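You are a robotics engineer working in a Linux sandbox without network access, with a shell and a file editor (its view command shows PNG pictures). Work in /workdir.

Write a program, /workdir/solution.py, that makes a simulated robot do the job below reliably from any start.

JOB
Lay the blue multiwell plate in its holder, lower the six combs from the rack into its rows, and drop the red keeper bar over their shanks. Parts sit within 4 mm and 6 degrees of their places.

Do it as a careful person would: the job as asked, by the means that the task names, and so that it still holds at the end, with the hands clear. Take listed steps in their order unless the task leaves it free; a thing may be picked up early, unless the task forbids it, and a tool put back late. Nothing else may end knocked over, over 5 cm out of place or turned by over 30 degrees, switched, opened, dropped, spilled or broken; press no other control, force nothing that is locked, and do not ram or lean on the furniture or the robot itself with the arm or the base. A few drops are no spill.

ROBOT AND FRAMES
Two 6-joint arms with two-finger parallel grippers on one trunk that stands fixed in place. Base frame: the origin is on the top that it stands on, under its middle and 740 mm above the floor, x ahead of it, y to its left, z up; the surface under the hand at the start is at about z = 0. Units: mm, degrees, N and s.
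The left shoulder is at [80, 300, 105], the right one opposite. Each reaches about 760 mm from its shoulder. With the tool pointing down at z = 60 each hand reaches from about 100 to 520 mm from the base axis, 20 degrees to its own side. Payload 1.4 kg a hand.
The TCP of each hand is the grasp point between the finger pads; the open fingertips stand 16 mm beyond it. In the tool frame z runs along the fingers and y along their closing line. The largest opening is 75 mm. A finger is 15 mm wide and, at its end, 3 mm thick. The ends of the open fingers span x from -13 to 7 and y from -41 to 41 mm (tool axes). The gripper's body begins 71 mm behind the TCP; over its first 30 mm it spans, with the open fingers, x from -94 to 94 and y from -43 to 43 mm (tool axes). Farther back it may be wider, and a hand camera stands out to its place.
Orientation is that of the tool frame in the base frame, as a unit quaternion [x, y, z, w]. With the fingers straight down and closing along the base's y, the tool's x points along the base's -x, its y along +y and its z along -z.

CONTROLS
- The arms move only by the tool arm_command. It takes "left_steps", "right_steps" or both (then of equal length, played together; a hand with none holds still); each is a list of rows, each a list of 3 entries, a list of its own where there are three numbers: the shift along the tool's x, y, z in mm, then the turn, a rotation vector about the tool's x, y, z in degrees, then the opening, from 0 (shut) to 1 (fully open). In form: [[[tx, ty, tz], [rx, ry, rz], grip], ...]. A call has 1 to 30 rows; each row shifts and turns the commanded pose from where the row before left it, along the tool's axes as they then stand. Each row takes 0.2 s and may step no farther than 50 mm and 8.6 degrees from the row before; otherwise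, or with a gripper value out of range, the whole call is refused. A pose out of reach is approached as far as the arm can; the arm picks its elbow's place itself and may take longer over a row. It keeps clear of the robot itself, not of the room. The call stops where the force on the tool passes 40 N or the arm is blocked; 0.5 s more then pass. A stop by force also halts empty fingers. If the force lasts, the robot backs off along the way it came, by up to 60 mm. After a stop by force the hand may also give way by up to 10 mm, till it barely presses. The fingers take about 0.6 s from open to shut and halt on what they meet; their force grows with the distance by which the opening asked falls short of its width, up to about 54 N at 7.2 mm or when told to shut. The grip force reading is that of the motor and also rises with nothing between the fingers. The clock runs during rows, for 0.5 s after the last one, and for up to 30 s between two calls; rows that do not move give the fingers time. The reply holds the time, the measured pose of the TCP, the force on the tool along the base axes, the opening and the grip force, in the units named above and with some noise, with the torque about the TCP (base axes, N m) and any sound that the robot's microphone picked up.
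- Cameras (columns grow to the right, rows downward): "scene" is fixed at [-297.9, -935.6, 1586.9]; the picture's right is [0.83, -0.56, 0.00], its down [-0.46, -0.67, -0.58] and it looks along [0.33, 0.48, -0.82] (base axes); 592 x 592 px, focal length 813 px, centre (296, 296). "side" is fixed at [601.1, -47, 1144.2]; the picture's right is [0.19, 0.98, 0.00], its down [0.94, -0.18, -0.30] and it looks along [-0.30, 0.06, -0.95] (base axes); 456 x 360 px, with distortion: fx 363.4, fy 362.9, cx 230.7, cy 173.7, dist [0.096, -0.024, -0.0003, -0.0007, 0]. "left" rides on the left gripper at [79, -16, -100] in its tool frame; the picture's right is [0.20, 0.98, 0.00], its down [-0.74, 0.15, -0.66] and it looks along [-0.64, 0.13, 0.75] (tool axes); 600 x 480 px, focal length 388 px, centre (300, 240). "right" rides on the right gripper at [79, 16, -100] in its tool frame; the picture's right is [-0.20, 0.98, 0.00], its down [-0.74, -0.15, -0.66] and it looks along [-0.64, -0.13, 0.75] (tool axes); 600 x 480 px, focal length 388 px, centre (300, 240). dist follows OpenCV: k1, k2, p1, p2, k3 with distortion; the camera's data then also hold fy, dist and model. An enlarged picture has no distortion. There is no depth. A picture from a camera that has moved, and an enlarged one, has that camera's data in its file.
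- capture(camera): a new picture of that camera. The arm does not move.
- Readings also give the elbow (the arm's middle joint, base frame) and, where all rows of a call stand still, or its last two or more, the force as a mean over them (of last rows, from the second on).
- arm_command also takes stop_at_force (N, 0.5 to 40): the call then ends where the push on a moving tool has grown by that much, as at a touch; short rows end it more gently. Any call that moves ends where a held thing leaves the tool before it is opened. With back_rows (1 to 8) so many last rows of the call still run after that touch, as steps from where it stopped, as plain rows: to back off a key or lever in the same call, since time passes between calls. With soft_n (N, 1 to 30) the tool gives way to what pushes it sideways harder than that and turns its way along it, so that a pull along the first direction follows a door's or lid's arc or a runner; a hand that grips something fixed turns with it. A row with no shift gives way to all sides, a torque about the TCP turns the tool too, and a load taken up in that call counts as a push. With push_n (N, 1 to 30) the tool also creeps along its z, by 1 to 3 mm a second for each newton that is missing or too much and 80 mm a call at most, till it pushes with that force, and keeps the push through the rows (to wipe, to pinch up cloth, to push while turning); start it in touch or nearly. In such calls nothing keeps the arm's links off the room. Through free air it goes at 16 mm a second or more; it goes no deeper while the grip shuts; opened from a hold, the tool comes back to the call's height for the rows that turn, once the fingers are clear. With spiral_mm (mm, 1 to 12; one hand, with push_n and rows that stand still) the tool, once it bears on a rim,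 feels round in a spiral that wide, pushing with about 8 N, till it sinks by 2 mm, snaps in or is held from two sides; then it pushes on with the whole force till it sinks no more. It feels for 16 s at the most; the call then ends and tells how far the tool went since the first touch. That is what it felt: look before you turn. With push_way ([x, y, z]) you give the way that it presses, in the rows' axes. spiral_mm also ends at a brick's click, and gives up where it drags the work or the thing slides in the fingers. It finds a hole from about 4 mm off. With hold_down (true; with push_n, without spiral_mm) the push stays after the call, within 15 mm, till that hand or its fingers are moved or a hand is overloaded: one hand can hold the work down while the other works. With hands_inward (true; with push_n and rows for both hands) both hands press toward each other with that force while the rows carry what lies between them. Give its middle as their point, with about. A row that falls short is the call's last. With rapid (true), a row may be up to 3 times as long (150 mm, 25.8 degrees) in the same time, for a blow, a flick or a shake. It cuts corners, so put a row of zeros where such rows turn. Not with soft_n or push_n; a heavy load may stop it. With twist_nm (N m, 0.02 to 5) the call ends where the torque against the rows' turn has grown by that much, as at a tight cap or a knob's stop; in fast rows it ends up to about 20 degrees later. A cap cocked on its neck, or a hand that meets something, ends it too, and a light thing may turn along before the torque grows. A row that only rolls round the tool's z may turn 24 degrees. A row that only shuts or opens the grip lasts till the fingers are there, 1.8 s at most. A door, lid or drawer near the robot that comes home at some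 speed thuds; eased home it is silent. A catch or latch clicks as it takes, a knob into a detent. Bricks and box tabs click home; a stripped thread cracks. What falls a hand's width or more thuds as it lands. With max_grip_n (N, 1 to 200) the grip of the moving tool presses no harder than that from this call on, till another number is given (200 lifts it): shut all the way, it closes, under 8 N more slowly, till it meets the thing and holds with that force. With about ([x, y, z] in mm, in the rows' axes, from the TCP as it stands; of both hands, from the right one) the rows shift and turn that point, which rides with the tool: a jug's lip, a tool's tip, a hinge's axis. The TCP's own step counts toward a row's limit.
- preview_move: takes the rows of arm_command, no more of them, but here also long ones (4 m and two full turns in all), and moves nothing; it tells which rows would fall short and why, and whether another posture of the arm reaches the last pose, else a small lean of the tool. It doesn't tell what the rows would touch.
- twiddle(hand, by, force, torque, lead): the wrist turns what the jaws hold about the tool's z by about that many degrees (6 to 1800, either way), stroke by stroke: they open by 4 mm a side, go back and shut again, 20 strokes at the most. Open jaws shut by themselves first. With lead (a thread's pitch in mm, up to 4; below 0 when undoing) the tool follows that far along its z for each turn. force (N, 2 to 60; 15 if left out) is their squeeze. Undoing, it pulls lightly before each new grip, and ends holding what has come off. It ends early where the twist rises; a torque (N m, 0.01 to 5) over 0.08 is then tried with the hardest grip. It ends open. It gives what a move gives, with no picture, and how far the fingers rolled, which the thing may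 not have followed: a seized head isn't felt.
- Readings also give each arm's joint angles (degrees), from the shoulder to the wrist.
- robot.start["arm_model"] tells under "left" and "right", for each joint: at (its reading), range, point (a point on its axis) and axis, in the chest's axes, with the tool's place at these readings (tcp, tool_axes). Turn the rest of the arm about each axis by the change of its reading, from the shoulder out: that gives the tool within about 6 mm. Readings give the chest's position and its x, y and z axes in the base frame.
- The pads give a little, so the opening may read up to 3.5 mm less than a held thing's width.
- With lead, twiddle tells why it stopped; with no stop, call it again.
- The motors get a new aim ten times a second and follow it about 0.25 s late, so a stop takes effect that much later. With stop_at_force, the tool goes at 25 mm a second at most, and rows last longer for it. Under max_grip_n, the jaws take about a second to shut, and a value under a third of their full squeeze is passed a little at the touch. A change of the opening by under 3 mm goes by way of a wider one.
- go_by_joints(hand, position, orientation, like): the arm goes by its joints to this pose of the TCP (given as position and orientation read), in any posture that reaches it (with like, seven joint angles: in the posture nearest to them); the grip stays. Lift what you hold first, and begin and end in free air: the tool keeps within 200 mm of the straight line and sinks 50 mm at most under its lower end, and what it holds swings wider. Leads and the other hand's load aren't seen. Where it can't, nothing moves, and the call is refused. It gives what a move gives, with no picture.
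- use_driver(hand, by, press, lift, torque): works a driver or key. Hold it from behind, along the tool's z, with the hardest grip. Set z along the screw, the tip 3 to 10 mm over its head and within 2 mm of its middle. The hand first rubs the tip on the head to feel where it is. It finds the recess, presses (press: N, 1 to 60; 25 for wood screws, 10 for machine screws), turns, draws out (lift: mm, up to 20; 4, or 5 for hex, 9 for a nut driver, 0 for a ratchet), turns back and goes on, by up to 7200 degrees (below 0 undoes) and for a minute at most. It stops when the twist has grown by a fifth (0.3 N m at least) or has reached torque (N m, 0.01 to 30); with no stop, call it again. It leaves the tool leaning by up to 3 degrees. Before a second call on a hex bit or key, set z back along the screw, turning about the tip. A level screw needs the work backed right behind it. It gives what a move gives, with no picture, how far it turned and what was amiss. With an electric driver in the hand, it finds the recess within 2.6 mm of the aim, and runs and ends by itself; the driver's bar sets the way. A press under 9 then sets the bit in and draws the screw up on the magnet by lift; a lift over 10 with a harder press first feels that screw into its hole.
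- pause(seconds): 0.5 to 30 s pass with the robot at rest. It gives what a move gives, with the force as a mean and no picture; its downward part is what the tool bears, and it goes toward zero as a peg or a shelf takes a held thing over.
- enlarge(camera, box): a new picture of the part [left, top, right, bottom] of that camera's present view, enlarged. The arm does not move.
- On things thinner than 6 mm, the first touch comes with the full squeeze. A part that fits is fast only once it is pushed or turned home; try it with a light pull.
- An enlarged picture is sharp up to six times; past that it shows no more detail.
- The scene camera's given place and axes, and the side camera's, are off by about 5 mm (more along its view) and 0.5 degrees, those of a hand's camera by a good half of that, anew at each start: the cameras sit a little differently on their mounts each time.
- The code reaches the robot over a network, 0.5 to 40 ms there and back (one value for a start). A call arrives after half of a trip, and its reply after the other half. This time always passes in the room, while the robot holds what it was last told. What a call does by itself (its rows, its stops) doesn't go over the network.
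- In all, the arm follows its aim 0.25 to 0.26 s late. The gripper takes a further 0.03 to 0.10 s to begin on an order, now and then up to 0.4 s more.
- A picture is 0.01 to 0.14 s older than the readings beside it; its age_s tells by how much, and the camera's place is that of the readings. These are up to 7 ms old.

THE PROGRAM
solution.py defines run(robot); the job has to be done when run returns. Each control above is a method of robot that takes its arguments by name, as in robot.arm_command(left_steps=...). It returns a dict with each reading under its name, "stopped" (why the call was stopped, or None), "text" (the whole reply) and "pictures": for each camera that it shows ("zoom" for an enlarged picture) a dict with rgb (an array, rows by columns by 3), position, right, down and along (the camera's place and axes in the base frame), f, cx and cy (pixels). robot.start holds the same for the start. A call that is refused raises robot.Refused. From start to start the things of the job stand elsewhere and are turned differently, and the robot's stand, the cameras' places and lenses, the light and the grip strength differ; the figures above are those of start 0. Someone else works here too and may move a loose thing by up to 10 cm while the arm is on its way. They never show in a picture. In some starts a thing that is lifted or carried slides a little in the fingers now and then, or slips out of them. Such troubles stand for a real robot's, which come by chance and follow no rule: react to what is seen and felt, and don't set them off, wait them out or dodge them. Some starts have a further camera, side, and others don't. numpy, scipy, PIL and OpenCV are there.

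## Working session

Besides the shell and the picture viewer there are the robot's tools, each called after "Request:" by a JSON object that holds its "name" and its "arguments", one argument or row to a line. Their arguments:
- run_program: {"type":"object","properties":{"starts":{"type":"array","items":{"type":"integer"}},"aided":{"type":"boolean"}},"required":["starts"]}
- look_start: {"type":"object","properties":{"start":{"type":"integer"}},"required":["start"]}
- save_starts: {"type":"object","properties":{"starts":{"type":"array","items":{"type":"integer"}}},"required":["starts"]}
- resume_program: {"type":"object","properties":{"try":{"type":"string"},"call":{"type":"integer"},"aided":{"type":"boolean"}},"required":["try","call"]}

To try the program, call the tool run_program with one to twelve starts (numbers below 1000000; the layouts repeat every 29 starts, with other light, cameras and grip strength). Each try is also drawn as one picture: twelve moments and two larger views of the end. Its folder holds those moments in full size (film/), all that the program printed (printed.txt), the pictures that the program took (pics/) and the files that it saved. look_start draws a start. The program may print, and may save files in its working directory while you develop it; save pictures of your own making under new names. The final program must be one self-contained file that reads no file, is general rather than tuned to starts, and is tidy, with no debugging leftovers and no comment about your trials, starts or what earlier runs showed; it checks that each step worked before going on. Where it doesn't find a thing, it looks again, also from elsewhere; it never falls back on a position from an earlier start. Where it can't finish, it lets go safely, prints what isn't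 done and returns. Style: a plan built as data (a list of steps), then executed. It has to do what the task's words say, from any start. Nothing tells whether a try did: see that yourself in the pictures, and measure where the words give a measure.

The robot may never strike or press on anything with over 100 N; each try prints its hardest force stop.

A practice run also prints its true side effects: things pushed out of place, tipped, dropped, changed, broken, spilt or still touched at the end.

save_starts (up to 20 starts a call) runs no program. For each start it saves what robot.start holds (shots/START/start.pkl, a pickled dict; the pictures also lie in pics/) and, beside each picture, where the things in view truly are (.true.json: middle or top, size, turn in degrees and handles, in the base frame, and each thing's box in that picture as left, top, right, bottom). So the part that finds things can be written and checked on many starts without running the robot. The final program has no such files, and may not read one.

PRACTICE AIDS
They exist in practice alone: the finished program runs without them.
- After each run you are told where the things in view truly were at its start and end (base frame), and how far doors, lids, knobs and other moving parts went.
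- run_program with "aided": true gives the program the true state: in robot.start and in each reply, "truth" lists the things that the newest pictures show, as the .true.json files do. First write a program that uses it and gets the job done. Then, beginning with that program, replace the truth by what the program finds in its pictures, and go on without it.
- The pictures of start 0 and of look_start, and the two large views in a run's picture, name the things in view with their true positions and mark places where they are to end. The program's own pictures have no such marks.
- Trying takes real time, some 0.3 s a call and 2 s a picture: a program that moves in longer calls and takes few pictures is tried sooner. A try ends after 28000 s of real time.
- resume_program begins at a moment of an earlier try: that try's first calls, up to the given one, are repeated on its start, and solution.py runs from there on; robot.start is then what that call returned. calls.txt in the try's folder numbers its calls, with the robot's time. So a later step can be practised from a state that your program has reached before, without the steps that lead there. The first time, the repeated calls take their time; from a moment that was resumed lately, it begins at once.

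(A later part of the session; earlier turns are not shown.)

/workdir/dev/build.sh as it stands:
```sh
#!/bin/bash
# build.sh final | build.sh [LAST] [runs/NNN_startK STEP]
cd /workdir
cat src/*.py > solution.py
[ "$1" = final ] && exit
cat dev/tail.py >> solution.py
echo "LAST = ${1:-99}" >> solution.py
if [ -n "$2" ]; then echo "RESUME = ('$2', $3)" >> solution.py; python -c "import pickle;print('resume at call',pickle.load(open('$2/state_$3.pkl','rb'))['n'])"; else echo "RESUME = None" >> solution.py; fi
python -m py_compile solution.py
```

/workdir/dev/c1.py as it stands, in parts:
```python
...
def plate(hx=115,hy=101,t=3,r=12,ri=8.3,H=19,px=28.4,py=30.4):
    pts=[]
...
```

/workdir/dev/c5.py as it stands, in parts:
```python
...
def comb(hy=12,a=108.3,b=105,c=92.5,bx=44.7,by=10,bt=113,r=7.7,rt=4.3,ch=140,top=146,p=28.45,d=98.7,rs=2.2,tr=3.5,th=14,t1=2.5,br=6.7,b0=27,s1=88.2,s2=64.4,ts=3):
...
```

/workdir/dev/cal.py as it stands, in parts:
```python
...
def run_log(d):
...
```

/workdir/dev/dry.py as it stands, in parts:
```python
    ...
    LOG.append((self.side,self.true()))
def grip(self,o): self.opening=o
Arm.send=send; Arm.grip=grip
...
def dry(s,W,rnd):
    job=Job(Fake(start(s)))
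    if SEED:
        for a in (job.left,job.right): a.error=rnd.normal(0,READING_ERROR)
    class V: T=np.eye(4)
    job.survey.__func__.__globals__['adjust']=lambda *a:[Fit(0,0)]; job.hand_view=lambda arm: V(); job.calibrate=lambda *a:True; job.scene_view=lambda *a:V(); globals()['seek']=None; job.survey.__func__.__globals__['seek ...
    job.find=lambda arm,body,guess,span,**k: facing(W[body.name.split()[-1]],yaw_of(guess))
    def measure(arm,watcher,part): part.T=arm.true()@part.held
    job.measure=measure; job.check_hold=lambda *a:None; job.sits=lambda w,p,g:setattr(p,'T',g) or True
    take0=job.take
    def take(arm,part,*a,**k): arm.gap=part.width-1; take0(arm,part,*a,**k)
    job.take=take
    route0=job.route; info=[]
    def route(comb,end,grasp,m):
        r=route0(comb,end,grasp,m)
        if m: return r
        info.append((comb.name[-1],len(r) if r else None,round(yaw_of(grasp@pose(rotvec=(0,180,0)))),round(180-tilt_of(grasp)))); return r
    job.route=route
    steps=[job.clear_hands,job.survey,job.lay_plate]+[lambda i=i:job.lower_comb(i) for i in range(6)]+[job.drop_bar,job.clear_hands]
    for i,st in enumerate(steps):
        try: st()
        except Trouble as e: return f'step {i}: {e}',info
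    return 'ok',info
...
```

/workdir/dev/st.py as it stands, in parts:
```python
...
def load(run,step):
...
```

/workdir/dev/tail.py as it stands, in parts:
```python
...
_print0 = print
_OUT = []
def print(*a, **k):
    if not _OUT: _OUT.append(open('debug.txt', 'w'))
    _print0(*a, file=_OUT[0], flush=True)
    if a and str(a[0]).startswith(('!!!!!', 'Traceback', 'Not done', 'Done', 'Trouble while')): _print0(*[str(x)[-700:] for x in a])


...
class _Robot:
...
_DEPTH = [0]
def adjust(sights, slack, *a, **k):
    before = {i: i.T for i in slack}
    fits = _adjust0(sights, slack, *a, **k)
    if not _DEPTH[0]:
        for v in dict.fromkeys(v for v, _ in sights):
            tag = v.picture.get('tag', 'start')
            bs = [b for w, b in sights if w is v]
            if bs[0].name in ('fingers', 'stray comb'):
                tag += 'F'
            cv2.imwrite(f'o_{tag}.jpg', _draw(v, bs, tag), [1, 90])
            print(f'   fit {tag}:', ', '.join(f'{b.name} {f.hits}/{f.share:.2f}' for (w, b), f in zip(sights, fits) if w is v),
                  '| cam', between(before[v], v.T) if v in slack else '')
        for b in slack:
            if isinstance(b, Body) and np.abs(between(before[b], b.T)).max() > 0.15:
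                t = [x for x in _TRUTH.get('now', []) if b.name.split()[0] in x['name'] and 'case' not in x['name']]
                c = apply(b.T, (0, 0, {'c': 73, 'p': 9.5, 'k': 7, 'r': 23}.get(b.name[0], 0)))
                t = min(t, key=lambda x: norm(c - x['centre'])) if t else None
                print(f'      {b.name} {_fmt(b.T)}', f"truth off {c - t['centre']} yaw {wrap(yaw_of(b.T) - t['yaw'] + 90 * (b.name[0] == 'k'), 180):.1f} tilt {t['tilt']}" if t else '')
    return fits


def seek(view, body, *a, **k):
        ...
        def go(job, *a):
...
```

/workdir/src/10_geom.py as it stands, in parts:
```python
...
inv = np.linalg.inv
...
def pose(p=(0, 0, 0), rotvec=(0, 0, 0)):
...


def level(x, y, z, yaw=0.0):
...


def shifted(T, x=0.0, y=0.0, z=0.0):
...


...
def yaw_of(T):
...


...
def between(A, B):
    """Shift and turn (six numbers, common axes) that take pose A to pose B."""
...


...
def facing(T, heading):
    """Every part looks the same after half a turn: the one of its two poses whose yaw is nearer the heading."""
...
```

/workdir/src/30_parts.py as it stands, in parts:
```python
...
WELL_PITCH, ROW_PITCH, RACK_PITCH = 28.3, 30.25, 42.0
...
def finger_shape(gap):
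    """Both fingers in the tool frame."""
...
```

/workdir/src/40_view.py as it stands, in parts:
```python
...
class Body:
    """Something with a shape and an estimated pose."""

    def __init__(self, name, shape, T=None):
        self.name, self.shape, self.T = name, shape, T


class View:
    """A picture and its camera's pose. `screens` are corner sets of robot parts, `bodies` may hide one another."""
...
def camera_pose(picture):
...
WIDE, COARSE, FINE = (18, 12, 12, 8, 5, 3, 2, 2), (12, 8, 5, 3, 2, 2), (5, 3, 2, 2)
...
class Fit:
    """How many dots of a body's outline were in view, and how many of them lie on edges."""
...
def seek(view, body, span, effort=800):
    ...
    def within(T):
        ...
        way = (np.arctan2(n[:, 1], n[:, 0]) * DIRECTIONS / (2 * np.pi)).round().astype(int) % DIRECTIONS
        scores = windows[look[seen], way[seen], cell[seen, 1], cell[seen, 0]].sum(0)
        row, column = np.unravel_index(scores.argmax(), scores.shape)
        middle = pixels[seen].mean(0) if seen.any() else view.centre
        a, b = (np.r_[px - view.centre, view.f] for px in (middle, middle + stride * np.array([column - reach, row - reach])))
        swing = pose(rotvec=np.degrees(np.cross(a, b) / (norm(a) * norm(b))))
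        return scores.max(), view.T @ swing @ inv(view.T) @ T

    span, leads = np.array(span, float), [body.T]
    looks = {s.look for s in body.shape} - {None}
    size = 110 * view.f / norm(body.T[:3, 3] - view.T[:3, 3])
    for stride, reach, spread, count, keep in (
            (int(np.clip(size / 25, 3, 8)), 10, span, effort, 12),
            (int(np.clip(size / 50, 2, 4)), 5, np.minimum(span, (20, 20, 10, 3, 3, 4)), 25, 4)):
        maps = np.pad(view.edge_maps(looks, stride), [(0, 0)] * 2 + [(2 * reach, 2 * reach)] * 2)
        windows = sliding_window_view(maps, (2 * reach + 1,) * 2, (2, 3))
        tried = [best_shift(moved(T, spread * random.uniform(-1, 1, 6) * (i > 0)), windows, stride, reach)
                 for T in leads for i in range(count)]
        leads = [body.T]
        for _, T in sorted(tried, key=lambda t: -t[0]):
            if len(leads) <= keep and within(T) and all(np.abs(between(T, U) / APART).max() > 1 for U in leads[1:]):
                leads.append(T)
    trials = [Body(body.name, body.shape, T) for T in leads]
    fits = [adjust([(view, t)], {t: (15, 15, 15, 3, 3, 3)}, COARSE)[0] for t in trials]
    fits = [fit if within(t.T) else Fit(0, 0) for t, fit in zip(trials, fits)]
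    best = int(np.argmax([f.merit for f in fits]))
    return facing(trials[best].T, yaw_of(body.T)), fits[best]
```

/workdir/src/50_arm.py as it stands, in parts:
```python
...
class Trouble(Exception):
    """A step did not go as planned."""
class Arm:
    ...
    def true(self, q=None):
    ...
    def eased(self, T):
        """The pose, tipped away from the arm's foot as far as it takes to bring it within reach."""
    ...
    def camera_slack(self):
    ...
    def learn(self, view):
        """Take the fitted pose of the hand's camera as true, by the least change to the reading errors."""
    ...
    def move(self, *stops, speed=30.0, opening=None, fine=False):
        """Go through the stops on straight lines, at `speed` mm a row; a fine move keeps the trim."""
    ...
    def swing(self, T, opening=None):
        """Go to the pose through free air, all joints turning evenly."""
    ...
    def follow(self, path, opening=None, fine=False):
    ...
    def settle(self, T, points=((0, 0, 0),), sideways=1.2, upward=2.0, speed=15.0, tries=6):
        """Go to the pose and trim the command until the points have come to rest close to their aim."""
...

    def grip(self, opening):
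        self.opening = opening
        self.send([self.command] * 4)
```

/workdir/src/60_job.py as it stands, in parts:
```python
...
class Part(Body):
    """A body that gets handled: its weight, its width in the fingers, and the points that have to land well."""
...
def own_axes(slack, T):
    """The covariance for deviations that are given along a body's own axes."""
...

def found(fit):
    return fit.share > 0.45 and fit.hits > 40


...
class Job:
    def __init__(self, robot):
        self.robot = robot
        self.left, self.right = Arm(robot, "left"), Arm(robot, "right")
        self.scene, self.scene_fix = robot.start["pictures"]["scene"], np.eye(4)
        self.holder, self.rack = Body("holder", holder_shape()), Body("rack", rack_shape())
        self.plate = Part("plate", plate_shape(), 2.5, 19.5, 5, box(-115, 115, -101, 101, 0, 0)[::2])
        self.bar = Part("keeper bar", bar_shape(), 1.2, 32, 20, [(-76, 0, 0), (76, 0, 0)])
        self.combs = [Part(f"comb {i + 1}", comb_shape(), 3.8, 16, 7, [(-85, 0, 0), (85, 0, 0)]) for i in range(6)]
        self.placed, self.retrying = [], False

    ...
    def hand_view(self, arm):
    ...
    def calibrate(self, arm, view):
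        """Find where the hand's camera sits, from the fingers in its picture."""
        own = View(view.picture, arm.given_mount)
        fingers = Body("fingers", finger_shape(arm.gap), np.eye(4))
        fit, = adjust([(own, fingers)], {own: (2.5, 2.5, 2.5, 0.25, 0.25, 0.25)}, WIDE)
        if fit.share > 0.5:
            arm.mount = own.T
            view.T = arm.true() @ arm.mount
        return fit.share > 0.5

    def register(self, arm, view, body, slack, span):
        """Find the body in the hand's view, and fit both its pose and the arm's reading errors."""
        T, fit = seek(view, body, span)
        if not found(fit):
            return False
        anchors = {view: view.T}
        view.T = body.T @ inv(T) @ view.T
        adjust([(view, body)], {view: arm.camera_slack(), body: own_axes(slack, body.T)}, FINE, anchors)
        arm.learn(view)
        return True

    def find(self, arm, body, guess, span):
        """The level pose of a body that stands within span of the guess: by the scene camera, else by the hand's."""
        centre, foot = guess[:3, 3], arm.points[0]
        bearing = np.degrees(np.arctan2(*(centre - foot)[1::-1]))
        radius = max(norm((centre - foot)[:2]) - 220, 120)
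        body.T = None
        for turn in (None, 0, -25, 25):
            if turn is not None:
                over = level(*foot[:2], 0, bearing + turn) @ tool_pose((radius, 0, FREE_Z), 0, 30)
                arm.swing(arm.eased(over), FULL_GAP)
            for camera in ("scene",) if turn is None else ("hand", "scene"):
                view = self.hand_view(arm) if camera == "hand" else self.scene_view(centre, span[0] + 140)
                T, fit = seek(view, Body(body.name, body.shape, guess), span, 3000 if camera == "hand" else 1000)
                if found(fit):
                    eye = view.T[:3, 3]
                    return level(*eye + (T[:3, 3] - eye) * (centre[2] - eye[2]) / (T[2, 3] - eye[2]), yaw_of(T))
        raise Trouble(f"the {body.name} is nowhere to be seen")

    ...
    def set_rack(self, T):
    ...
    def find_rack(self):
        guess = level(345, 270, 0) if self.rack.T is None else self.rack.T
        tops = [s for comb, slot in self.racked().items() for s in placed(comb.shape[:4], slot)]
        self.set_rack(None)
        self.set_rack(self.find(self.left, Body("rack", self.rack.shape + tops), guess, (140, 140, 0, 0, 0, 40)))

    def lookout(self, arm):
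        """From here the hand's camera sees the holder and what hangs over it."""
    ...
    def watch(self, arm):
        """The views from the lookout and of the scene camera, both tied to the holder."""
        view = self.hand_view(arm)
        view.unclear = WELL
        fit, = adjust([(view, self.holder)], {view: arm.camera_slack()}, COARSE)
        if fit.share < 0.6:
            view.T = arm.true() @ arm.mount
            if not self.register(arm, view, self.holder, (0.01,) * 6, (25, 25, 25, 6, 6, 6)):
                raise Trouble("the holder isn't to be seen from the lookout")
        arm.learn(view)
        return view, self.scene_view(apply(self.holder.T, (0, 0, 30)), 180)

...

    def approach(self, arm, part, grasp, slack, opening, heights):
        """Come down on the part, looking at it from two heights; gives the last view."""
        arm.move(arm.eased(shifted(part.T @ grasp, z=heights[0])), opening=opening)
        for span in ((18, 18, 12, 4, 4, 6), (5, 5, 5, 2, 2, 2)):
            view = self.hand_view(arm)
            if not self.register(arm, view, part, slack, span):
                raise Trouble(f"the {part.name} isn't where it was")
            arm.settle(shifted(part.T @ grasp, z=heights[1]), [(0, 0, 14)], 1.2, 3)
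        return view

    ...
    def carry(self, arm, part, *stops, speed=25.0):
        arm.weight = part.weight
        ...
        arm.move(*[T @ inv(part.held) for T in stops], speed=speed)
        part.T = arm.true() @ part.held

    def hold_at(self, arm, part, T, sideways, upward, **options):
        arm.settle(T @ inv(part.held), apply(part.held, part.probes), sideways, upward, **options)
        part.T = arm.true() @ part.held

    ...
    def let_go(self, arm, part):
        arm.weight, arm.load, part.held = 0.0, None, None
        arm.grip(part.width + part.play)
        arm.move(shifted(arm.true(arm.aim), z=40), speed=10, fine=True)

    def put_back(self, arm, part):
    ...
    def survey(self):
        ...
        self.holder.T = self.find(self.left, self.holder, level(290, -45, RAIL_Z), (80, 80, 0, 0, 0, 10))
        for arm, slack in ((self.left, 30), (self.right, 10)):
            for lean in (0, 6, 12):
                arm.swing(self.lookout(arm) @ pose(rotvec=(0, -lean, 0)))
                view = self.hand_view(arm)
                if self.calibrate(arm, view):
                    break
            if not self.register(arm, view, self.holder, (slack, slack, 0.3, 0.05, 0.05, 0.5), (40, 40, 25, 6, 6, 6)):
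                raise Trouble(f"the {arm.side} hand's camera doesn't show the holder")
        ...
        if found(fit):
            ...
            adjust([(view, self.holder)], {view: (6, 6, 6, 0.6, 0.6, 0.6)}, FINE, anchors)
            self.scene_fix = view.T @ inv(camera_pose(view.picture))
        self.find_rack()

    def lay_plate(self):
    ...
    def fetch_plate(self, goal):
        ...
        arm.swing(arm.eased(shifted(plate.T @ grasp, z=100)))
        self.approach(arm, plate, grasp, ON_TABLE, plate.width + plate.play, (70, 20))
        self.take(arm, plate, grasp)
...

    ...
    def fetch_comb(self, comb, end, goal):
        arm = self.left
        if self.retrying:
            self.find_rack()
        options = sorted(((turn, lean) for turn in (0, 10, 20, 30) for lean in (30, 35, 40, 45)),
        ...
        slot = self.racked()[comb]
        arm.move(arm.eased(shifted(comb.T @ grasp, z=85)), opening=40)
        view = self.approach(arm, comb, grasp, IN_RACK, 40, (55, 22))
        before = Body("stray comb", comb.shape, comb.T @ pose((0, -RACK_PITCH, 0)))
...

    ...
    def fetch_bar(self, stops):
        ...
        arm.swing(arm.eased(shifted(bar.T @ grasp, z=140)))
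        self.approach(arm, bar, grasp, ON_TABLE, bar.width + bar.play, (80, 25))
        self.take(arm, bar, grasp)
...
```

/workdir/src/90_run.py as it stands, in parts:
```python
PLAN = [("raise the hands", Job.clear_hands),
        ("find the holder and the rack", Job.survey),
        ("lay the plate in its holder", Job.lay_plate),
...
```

View /workdir/v/a.png

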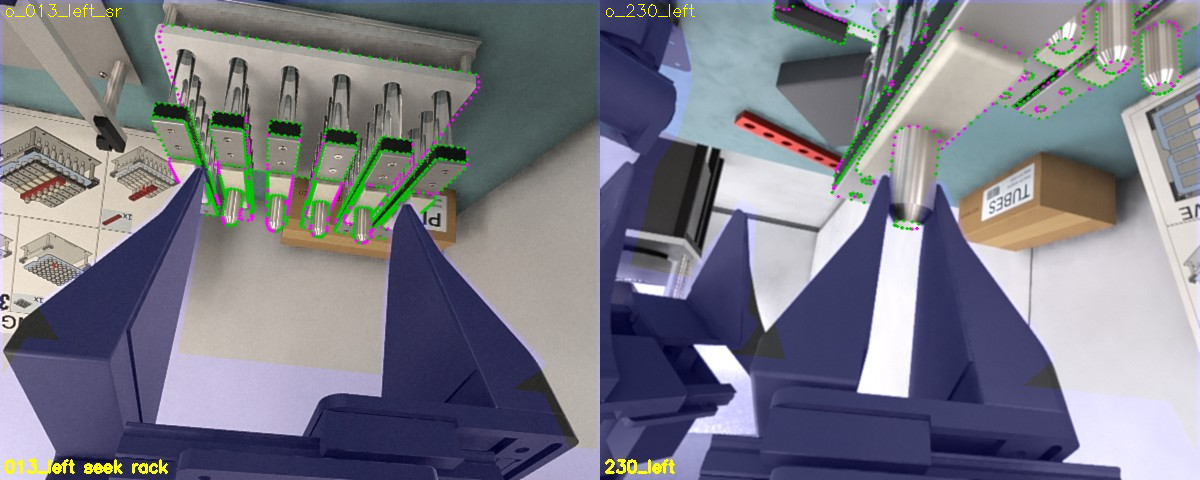

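```bash
cd /workdir; python - <<'EOF'
def sub(f,a,b,n=1):
    s=open(f).read(); assert s.count(a)>=1,(f,a); assert n==0 or s.count(a)==n,(f,a,s.count(a)); open(f,'w').write(s.replace(a,b))
V='src/40_view.py'; J='src/60_job.py'; R='src/90_run.py'
sub(V,'''    """Something with a shape and an estimated pose."""

    def __init__(self, name, shape, T=None):
        self.name, self.shape, self.T = name, shape, T
''','''    """Something with a shape and an estimated pose; shifted by one of its `pitches`, it looks much the same."""

    def __init__(self, name, shape, T=None, pitches=()):
        self.name, self.shape, self.T, self.pitches = name, shape, T, pitches

    def at(self, T):
        return Body(self.name, self.shape, T, self.pitches)
''')
sub(V,'''    span, leads = np.array(span, float), [body.T]
''','''    def fitted(T):
        trial = body.at(T)
        fit, = adjust([(view, trial)], {trial: (15, 15, 15, 3, 3, 3)}, COARSE)
        return facing(trial.T, yaw_of(body.T)), fit if within(trial.T) else Fit(0, 0)

    span, leads = np.array(span, float), [body.T]
''')
sub(V,'''    trials = [Body(body.name, body.shape, T) for T in leads]
    fits = [adjust([(view, t)], {t: (15, 15, 15, 3, 3, 3)}, COARSE)[0] for t in trials]
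    fits = [fit if within(t.T) else Fit(0, 0) for t, fit in zip(trials, fits)]
    best = int(np.argmax([f.merit for f in fits]))
    return facing(trials[best].T, yaw_of(body.T)), fits[best]
''','''    best = max(map(fitted, leads), key=lambda t: t[1].merit)
    twins = [best[0] @ pose(way * np.array(pitch)) for pitch in body.pitches for way in (-1, 1)]
    return max([best, *map(fitted, filter(within, twins))], key=lambda t: t[1].merit)
''')
sub(J,'''def found(fit):
    return fit.share > 0.45 and fit.hits > 40''','''def found(fit, share=0.5):
    return fit.share > share and fit.hits > 40''')
sub(J,'''        self.bar = Part("keeper''','''        self.plate.pitches = (WELL_PITCH, 0, 0), (0, ROW_PITCH, 0)
        self.bar = Part("keeper''')
sub(J,'''        own = View(view.picture, arm.given_mount)
        fingers = Body("fingers", finger_shape(arm.gap), np.eye(4))
        fit, = adjust([(own, fingers)], {own: (2.5, 2.5, 2.5, 0.25, 0.25, 0.25)}, WIDE)
        if fit.share > 0.5:
            arm.mount = own.T
            view.T = arm.true() @ arm.mount
        return fit.share > 0.5
''','''        own, fingers, tried = View(view.picture), Body("fingers", finger_shape(arm.gap), np.eye(4)), []
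        for shift in np.mgrid[-5:6:5, -5:6:5, -5:6:5].reshape(3, -1).T:
            own.T = arm.given_mount @ pose(shift)
            fit, = adjust([(own, fingers)], {own: (2.5, 2.5, 2.5, 0.25, 0.25, 0.25)}, WIDE, {own: arm.given_mount})
            tried.append((fit.share, own.T))
        share, mount = max(tried, key=lambda t: t[0])
        if share > 0.6:
            arm.mount = mount
            view.T = arm.true() @ arm.mount
        return share > 0.6
''')
sub(J,'''        if not found(fit):
            return False
        anchors = {view: view.T}
        view.T = body.T @ inv(T) @ view.T
        adjust([(view, body)], {view: arm.camera_slack(), body: own_axes(slack, body.T)}, FINE, anchors)
        arm.learn(view)
        return True
''','''        if not found(fit, 0.6):
            return False
        anchors = {view: view.T, body: body.T}
        view.T = body.T @ inv(T) @ view.T
        fit, = adjust([(view, body)], {view: arm.camera_slack(), body: own_axes(slack, body.T)}, FINE, anchors)
        if not found(fit, 0.6):
            body.T = anchors[body]
            return False
        arm.learn(view)
        return True
''')
sub(J,'''    def find(self, arm, body, guess, span):
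        """The level pose of a body that stands within span of the guess: by the scene camera, else by the hand's."""''',
'''    def find(self, arm, body, guess, span, closely=False):
        """The level pose of a body within span of the guess: from afar by the scene camera, else by the hand's."""''')
sub(J,'''        for turn in (None, 0, -25, 25):''','''        for turn in (0, -25, 25) if closely or self.retrying else (None, 0, -25, 25):''')
sub(J,'''T, fit = seek(view, Body(body.name, body.shape, guess), span, 3000 if camera == "hand" else 1000)''','''T, fit = seek(view, body.at(guess), span, 3000 if camera == "hand" else 1000)''')
sub(J,'''        self.set_rack(self.find(self.left, Body("rack", self.rack.shape + tops), guess, (140, 140, 0, 0, 0, 40)))
''','''        loaded = Body("rack", self.rack.shape + tops, pitches=[(0, RACK_PITCH, 0)])
        self.set_rack(self.find(self.left, loaded, guess, (140, 140, 0, 0, 0, 40), closely=True))
''')
sub(J,'''        if fit.share < 0.6:
            T, other = seek(view, Body(part.name, part.shape, expected), (8, 8, 12, 15, 15, 15))''','''        if fit.share < 0.75:
            T, other = seek(view, part.at(expected), (10, 10, 12, 15, 15, 15))''')
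sub(J,'''    def approach(self, arm, part, grasp, slack, opening, heights):
        """Come down on the part, looking at it from two heights; gives the last view."""
        arm.move(arm.eased(shifted(part.T @ grasp, z=heights[0])), opening=opening)
''','''    def approach(self, arm, part, grasp, slack, opening, distance):
        """Come down on the part, looking at it from afar and from close by; gives the last view."""
        arm.move(arm.eased(part.T @ grasp @ pose((0, 0, -distance))), opening=opening)
''')
sub(J,'arm.settle(shifted(part.T @ grasp, z=heights[1]), [(0, 0, 14)], 1.2, 3)','arm.settle(shifted(part.T @ grasp @ pose((0, 0, -12)), z=12), [(0, 0, 14)], 1.2, 3)')
sub(J,'plate.width + plate.play, (70, 20))','plate.width + plate.play, 75)')
sub(J,'IN_RACK, 40, (55, 22))','IN_RACK, 40, 72)')
sub(J,'bar.width + bar.play, (80, 25))','bar.width + bar.play, 90)')
sub(J,'arm.move(arm.eased(shifted(comb.T @ grasp, z=85)), opening=40)','arm.move(arm.eased(shifted(comb.T @ grasp @ pose((0, 0, -40)), z=50)), opening=40)')
sub(J,'''        part.T = arm.true() @ part.held

    def hold_at''','''        part.T = arm.true() @ part.held
        if arm.gap < part.width - 5:
            raise Trouble(f"the {part.name} has slipped out of the fingers")

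    def hold_at''')
sub(J,'''        arm.weight, arm.load, part.held = 0.0, None, None
        arm.grip(part.width + part.play)
''','''        arm.weight, arm.load, part.held = 0.0, None, None
        arm.yield_to_load()
        arm.grip(part.width + part.play)
''')
sub('src/50_arm.py','''    def grip(self, opening):''','''    def yield_to_load(self):
        """Aim where the tool has come to rest, so that it doesn't spring aside when it lets go."""
        self.follow([self.q], fine=True)

    def grip(self, opening):''')
sub(J,'''        for arm, slack in ((self.left, 30), (self.right, 10)):
            for lean in (0, 6, 12):
                arm.swing(self.lookout(arm) @ pose(rotvec=(0, -lean, 0)))
                view = self.hand_view(arm)
                if self.calibrate(arm, view):
                    break
''','''        for arm, slack in ((self.left, 9), (self.right, 6)):
            for roll in (0, 15, -15):
                arm.swing(arm.eased(self.lookout(arm) @ level(0, 0, 0, roll)))
                view = self.hand_view(arm)
                if self.calibrate(arm, view):
                    break
            else:
                raise Trouble(f"the {arm.side} hand's camera doesn't show the fingers")
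''')
sub(J,'''camera_pose(view.picture))
        self.find_rack()
''','''camera_pose(view.picture))
''')
sub(J,'''        if self.retrying:
            self.find_rack()''','''        if self.retrying or comb.T is None:
            self.find_rack()''')
sub(R,'find the holder and the rack','find the holder')
sub('dev/tail.py',"if not _DEPTH[0]:","if not _DEPTH[0] and sights[0][1].name == 'fingers':\n        print(f'{fits[0].share:.2f}', end=' ')\n    elif not _DEPTH[0]:")
sub('dev/tail.py',"_print0(*a, file=_OUT[0], flush=True)","_print0(*a, file=_OUT[0], flush=True, **k)")
sub('dev/dry.py',"job.find=lambda arm,body,guess,span,**k:","job.find=lambda arm,body,guess,span,*a,**k:")
sub('dev/dry.py',"def grip(self,o): self.opening=o","def grip(self,o): self.opening=o")
EOF
cd dev; cat > t2.py <<'EOF'
from st import *
from cal import run_log
np.set_printoptions(suppress=True,precision=1,linewidth=200)
for run in ('015_start16','015_start13','015_start4','015_start17'):
    log=run_log('/workdir/runs/'+run); job=load(run,1)
    for arm in (job.left,job.right):
        pic=[e['reply']['pictures'][arm.side] for e in log if e['name']=='capture' and arm.side in e['reply']['pictures']][0]
        t=time.time(); ok=job.calibrate(arm,View(pic)); print(run,arm.side,ok,between(arm.given_mount,arm.mount),round(time.time()-t,1))
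EOF
python t2.py; for k in 1 2; do OMP_NUM_THREADS=1 python dry.py $k | cut -c1-130 | awk '/ ok /{n++; next}{print}END{print n" ok" s}'; done
```

```text
18 ok
18 okTraceback (most recent call last):
  File "/workdir/dev/t2.py", line 8, in <module>
    t=time.time(); ok=job.calibrate(arm,View(pic)); print(run,arm.side,ok,between(arm.given_mount,arm.mount),round(time.time()-t,1))
                                        ~~~~^^^^^
  File "/workdir/src/40_view.py", line 19, in __init__
    self.rgb = np.asarray(picture["rgb"])
                          ~~~~~~~^^^^^^^
KeyError: 'rgb'
```

```bash
cd /workdir/dev; grep -n -A14 'def run_log' cal.py; ls ../runs/015_start16/pics | head; du -sh ../runs; df -h /workdir | tail -1
```

```text
2:def run_log(d):
3-    "log entries with their pictures filled in"
4-    log=pickle.load(open(f'{d}/log.pkl','rb'))
5-    fs=[f for f in sorted(glob.glob(f'{d}/pics/*.png')) if '/000_' not in f]
6-    pl=[l for l in log if l['reply']['pictures']]
7-    for l,f in zip(pl[::-1],fs[::-1]):
8-        c,=l['reply']['pictures']; l['pic']=dict(l['reply']['pictures'][c],rgb=cv2.imread(f)[:,:,::-1].copy(),tag=f"{l['n']:03d}")
9-    return log
10-def gn(groups,bodies,makers,par,prior,reaches,bslack,fixed=()):
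11-    """groups: lists of views sharing one pose; bodies: name->Body; makers: name->f(par)"""
12-    ks=[k for k in par if k not in fixed]; par0=dict(par); anch={n:b.T for n,b in bodies.items()}
13-    for reach in reaches:
14-        for n,b in bodies.items(): b.shape=makers[n](par)
15-        alts={n:{k:makers[n]({**par,k:par[k]+.02}) for k in ks if k[0]==n[0]} for n in bodies}
16-        N=len(ks)+6*len(groups)+6*len(bodies); H=np.zeros((N,N)); g=np.zeros(N); stats={}
000_left.json
000_left.png
000_right.json
000_right.png
000_scene.json
000_scene.png
000_side.json
000_side.png
006_zoom.json
006_zoom.png
2.5G	../runs
/dev/vda        252G  3.9G   78G   5% /
```

```bash
cd /workdir/dev; sed -i "s/pic=\[e\['reply'\]\['pictures'\]\[arm.side\] for/pic=[e['pic'] for/" t2.py; python t2.py
```

```text
015_start16 left True [-1.6 -1.7 -1.9  0.2 -0.  -0.1] 0.3
015_start16 right True [ 1.4  5.8 -1.2 -0.1 -0.1 -0.1] 0.3
015_start13 left True [-7.2  3.   6.8 -0.  -0.2 -0.1] 0.3
015_start13 right True [-2.4  0.4  0.6 -0.2 -0.2  0.1] 0.3
015_start4 left True [-2.7 -0.   1.   0.1 -0.2 -0.1] 0.3
015_start4 right True [-1.4  3.4  3.8 -0.1 -0.2 -0. ] 0.3
015_start17 left True [ 0.3  2.2 -0.6  0.2 -0.1 -0.2] 0.3
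015_start17 right True [ 1.9 -0.7  3.9 -0.2 -0.   0.1] 0.3
```

```bash
cd /workdir; dev/build.sh
```

```text
(no output)
```

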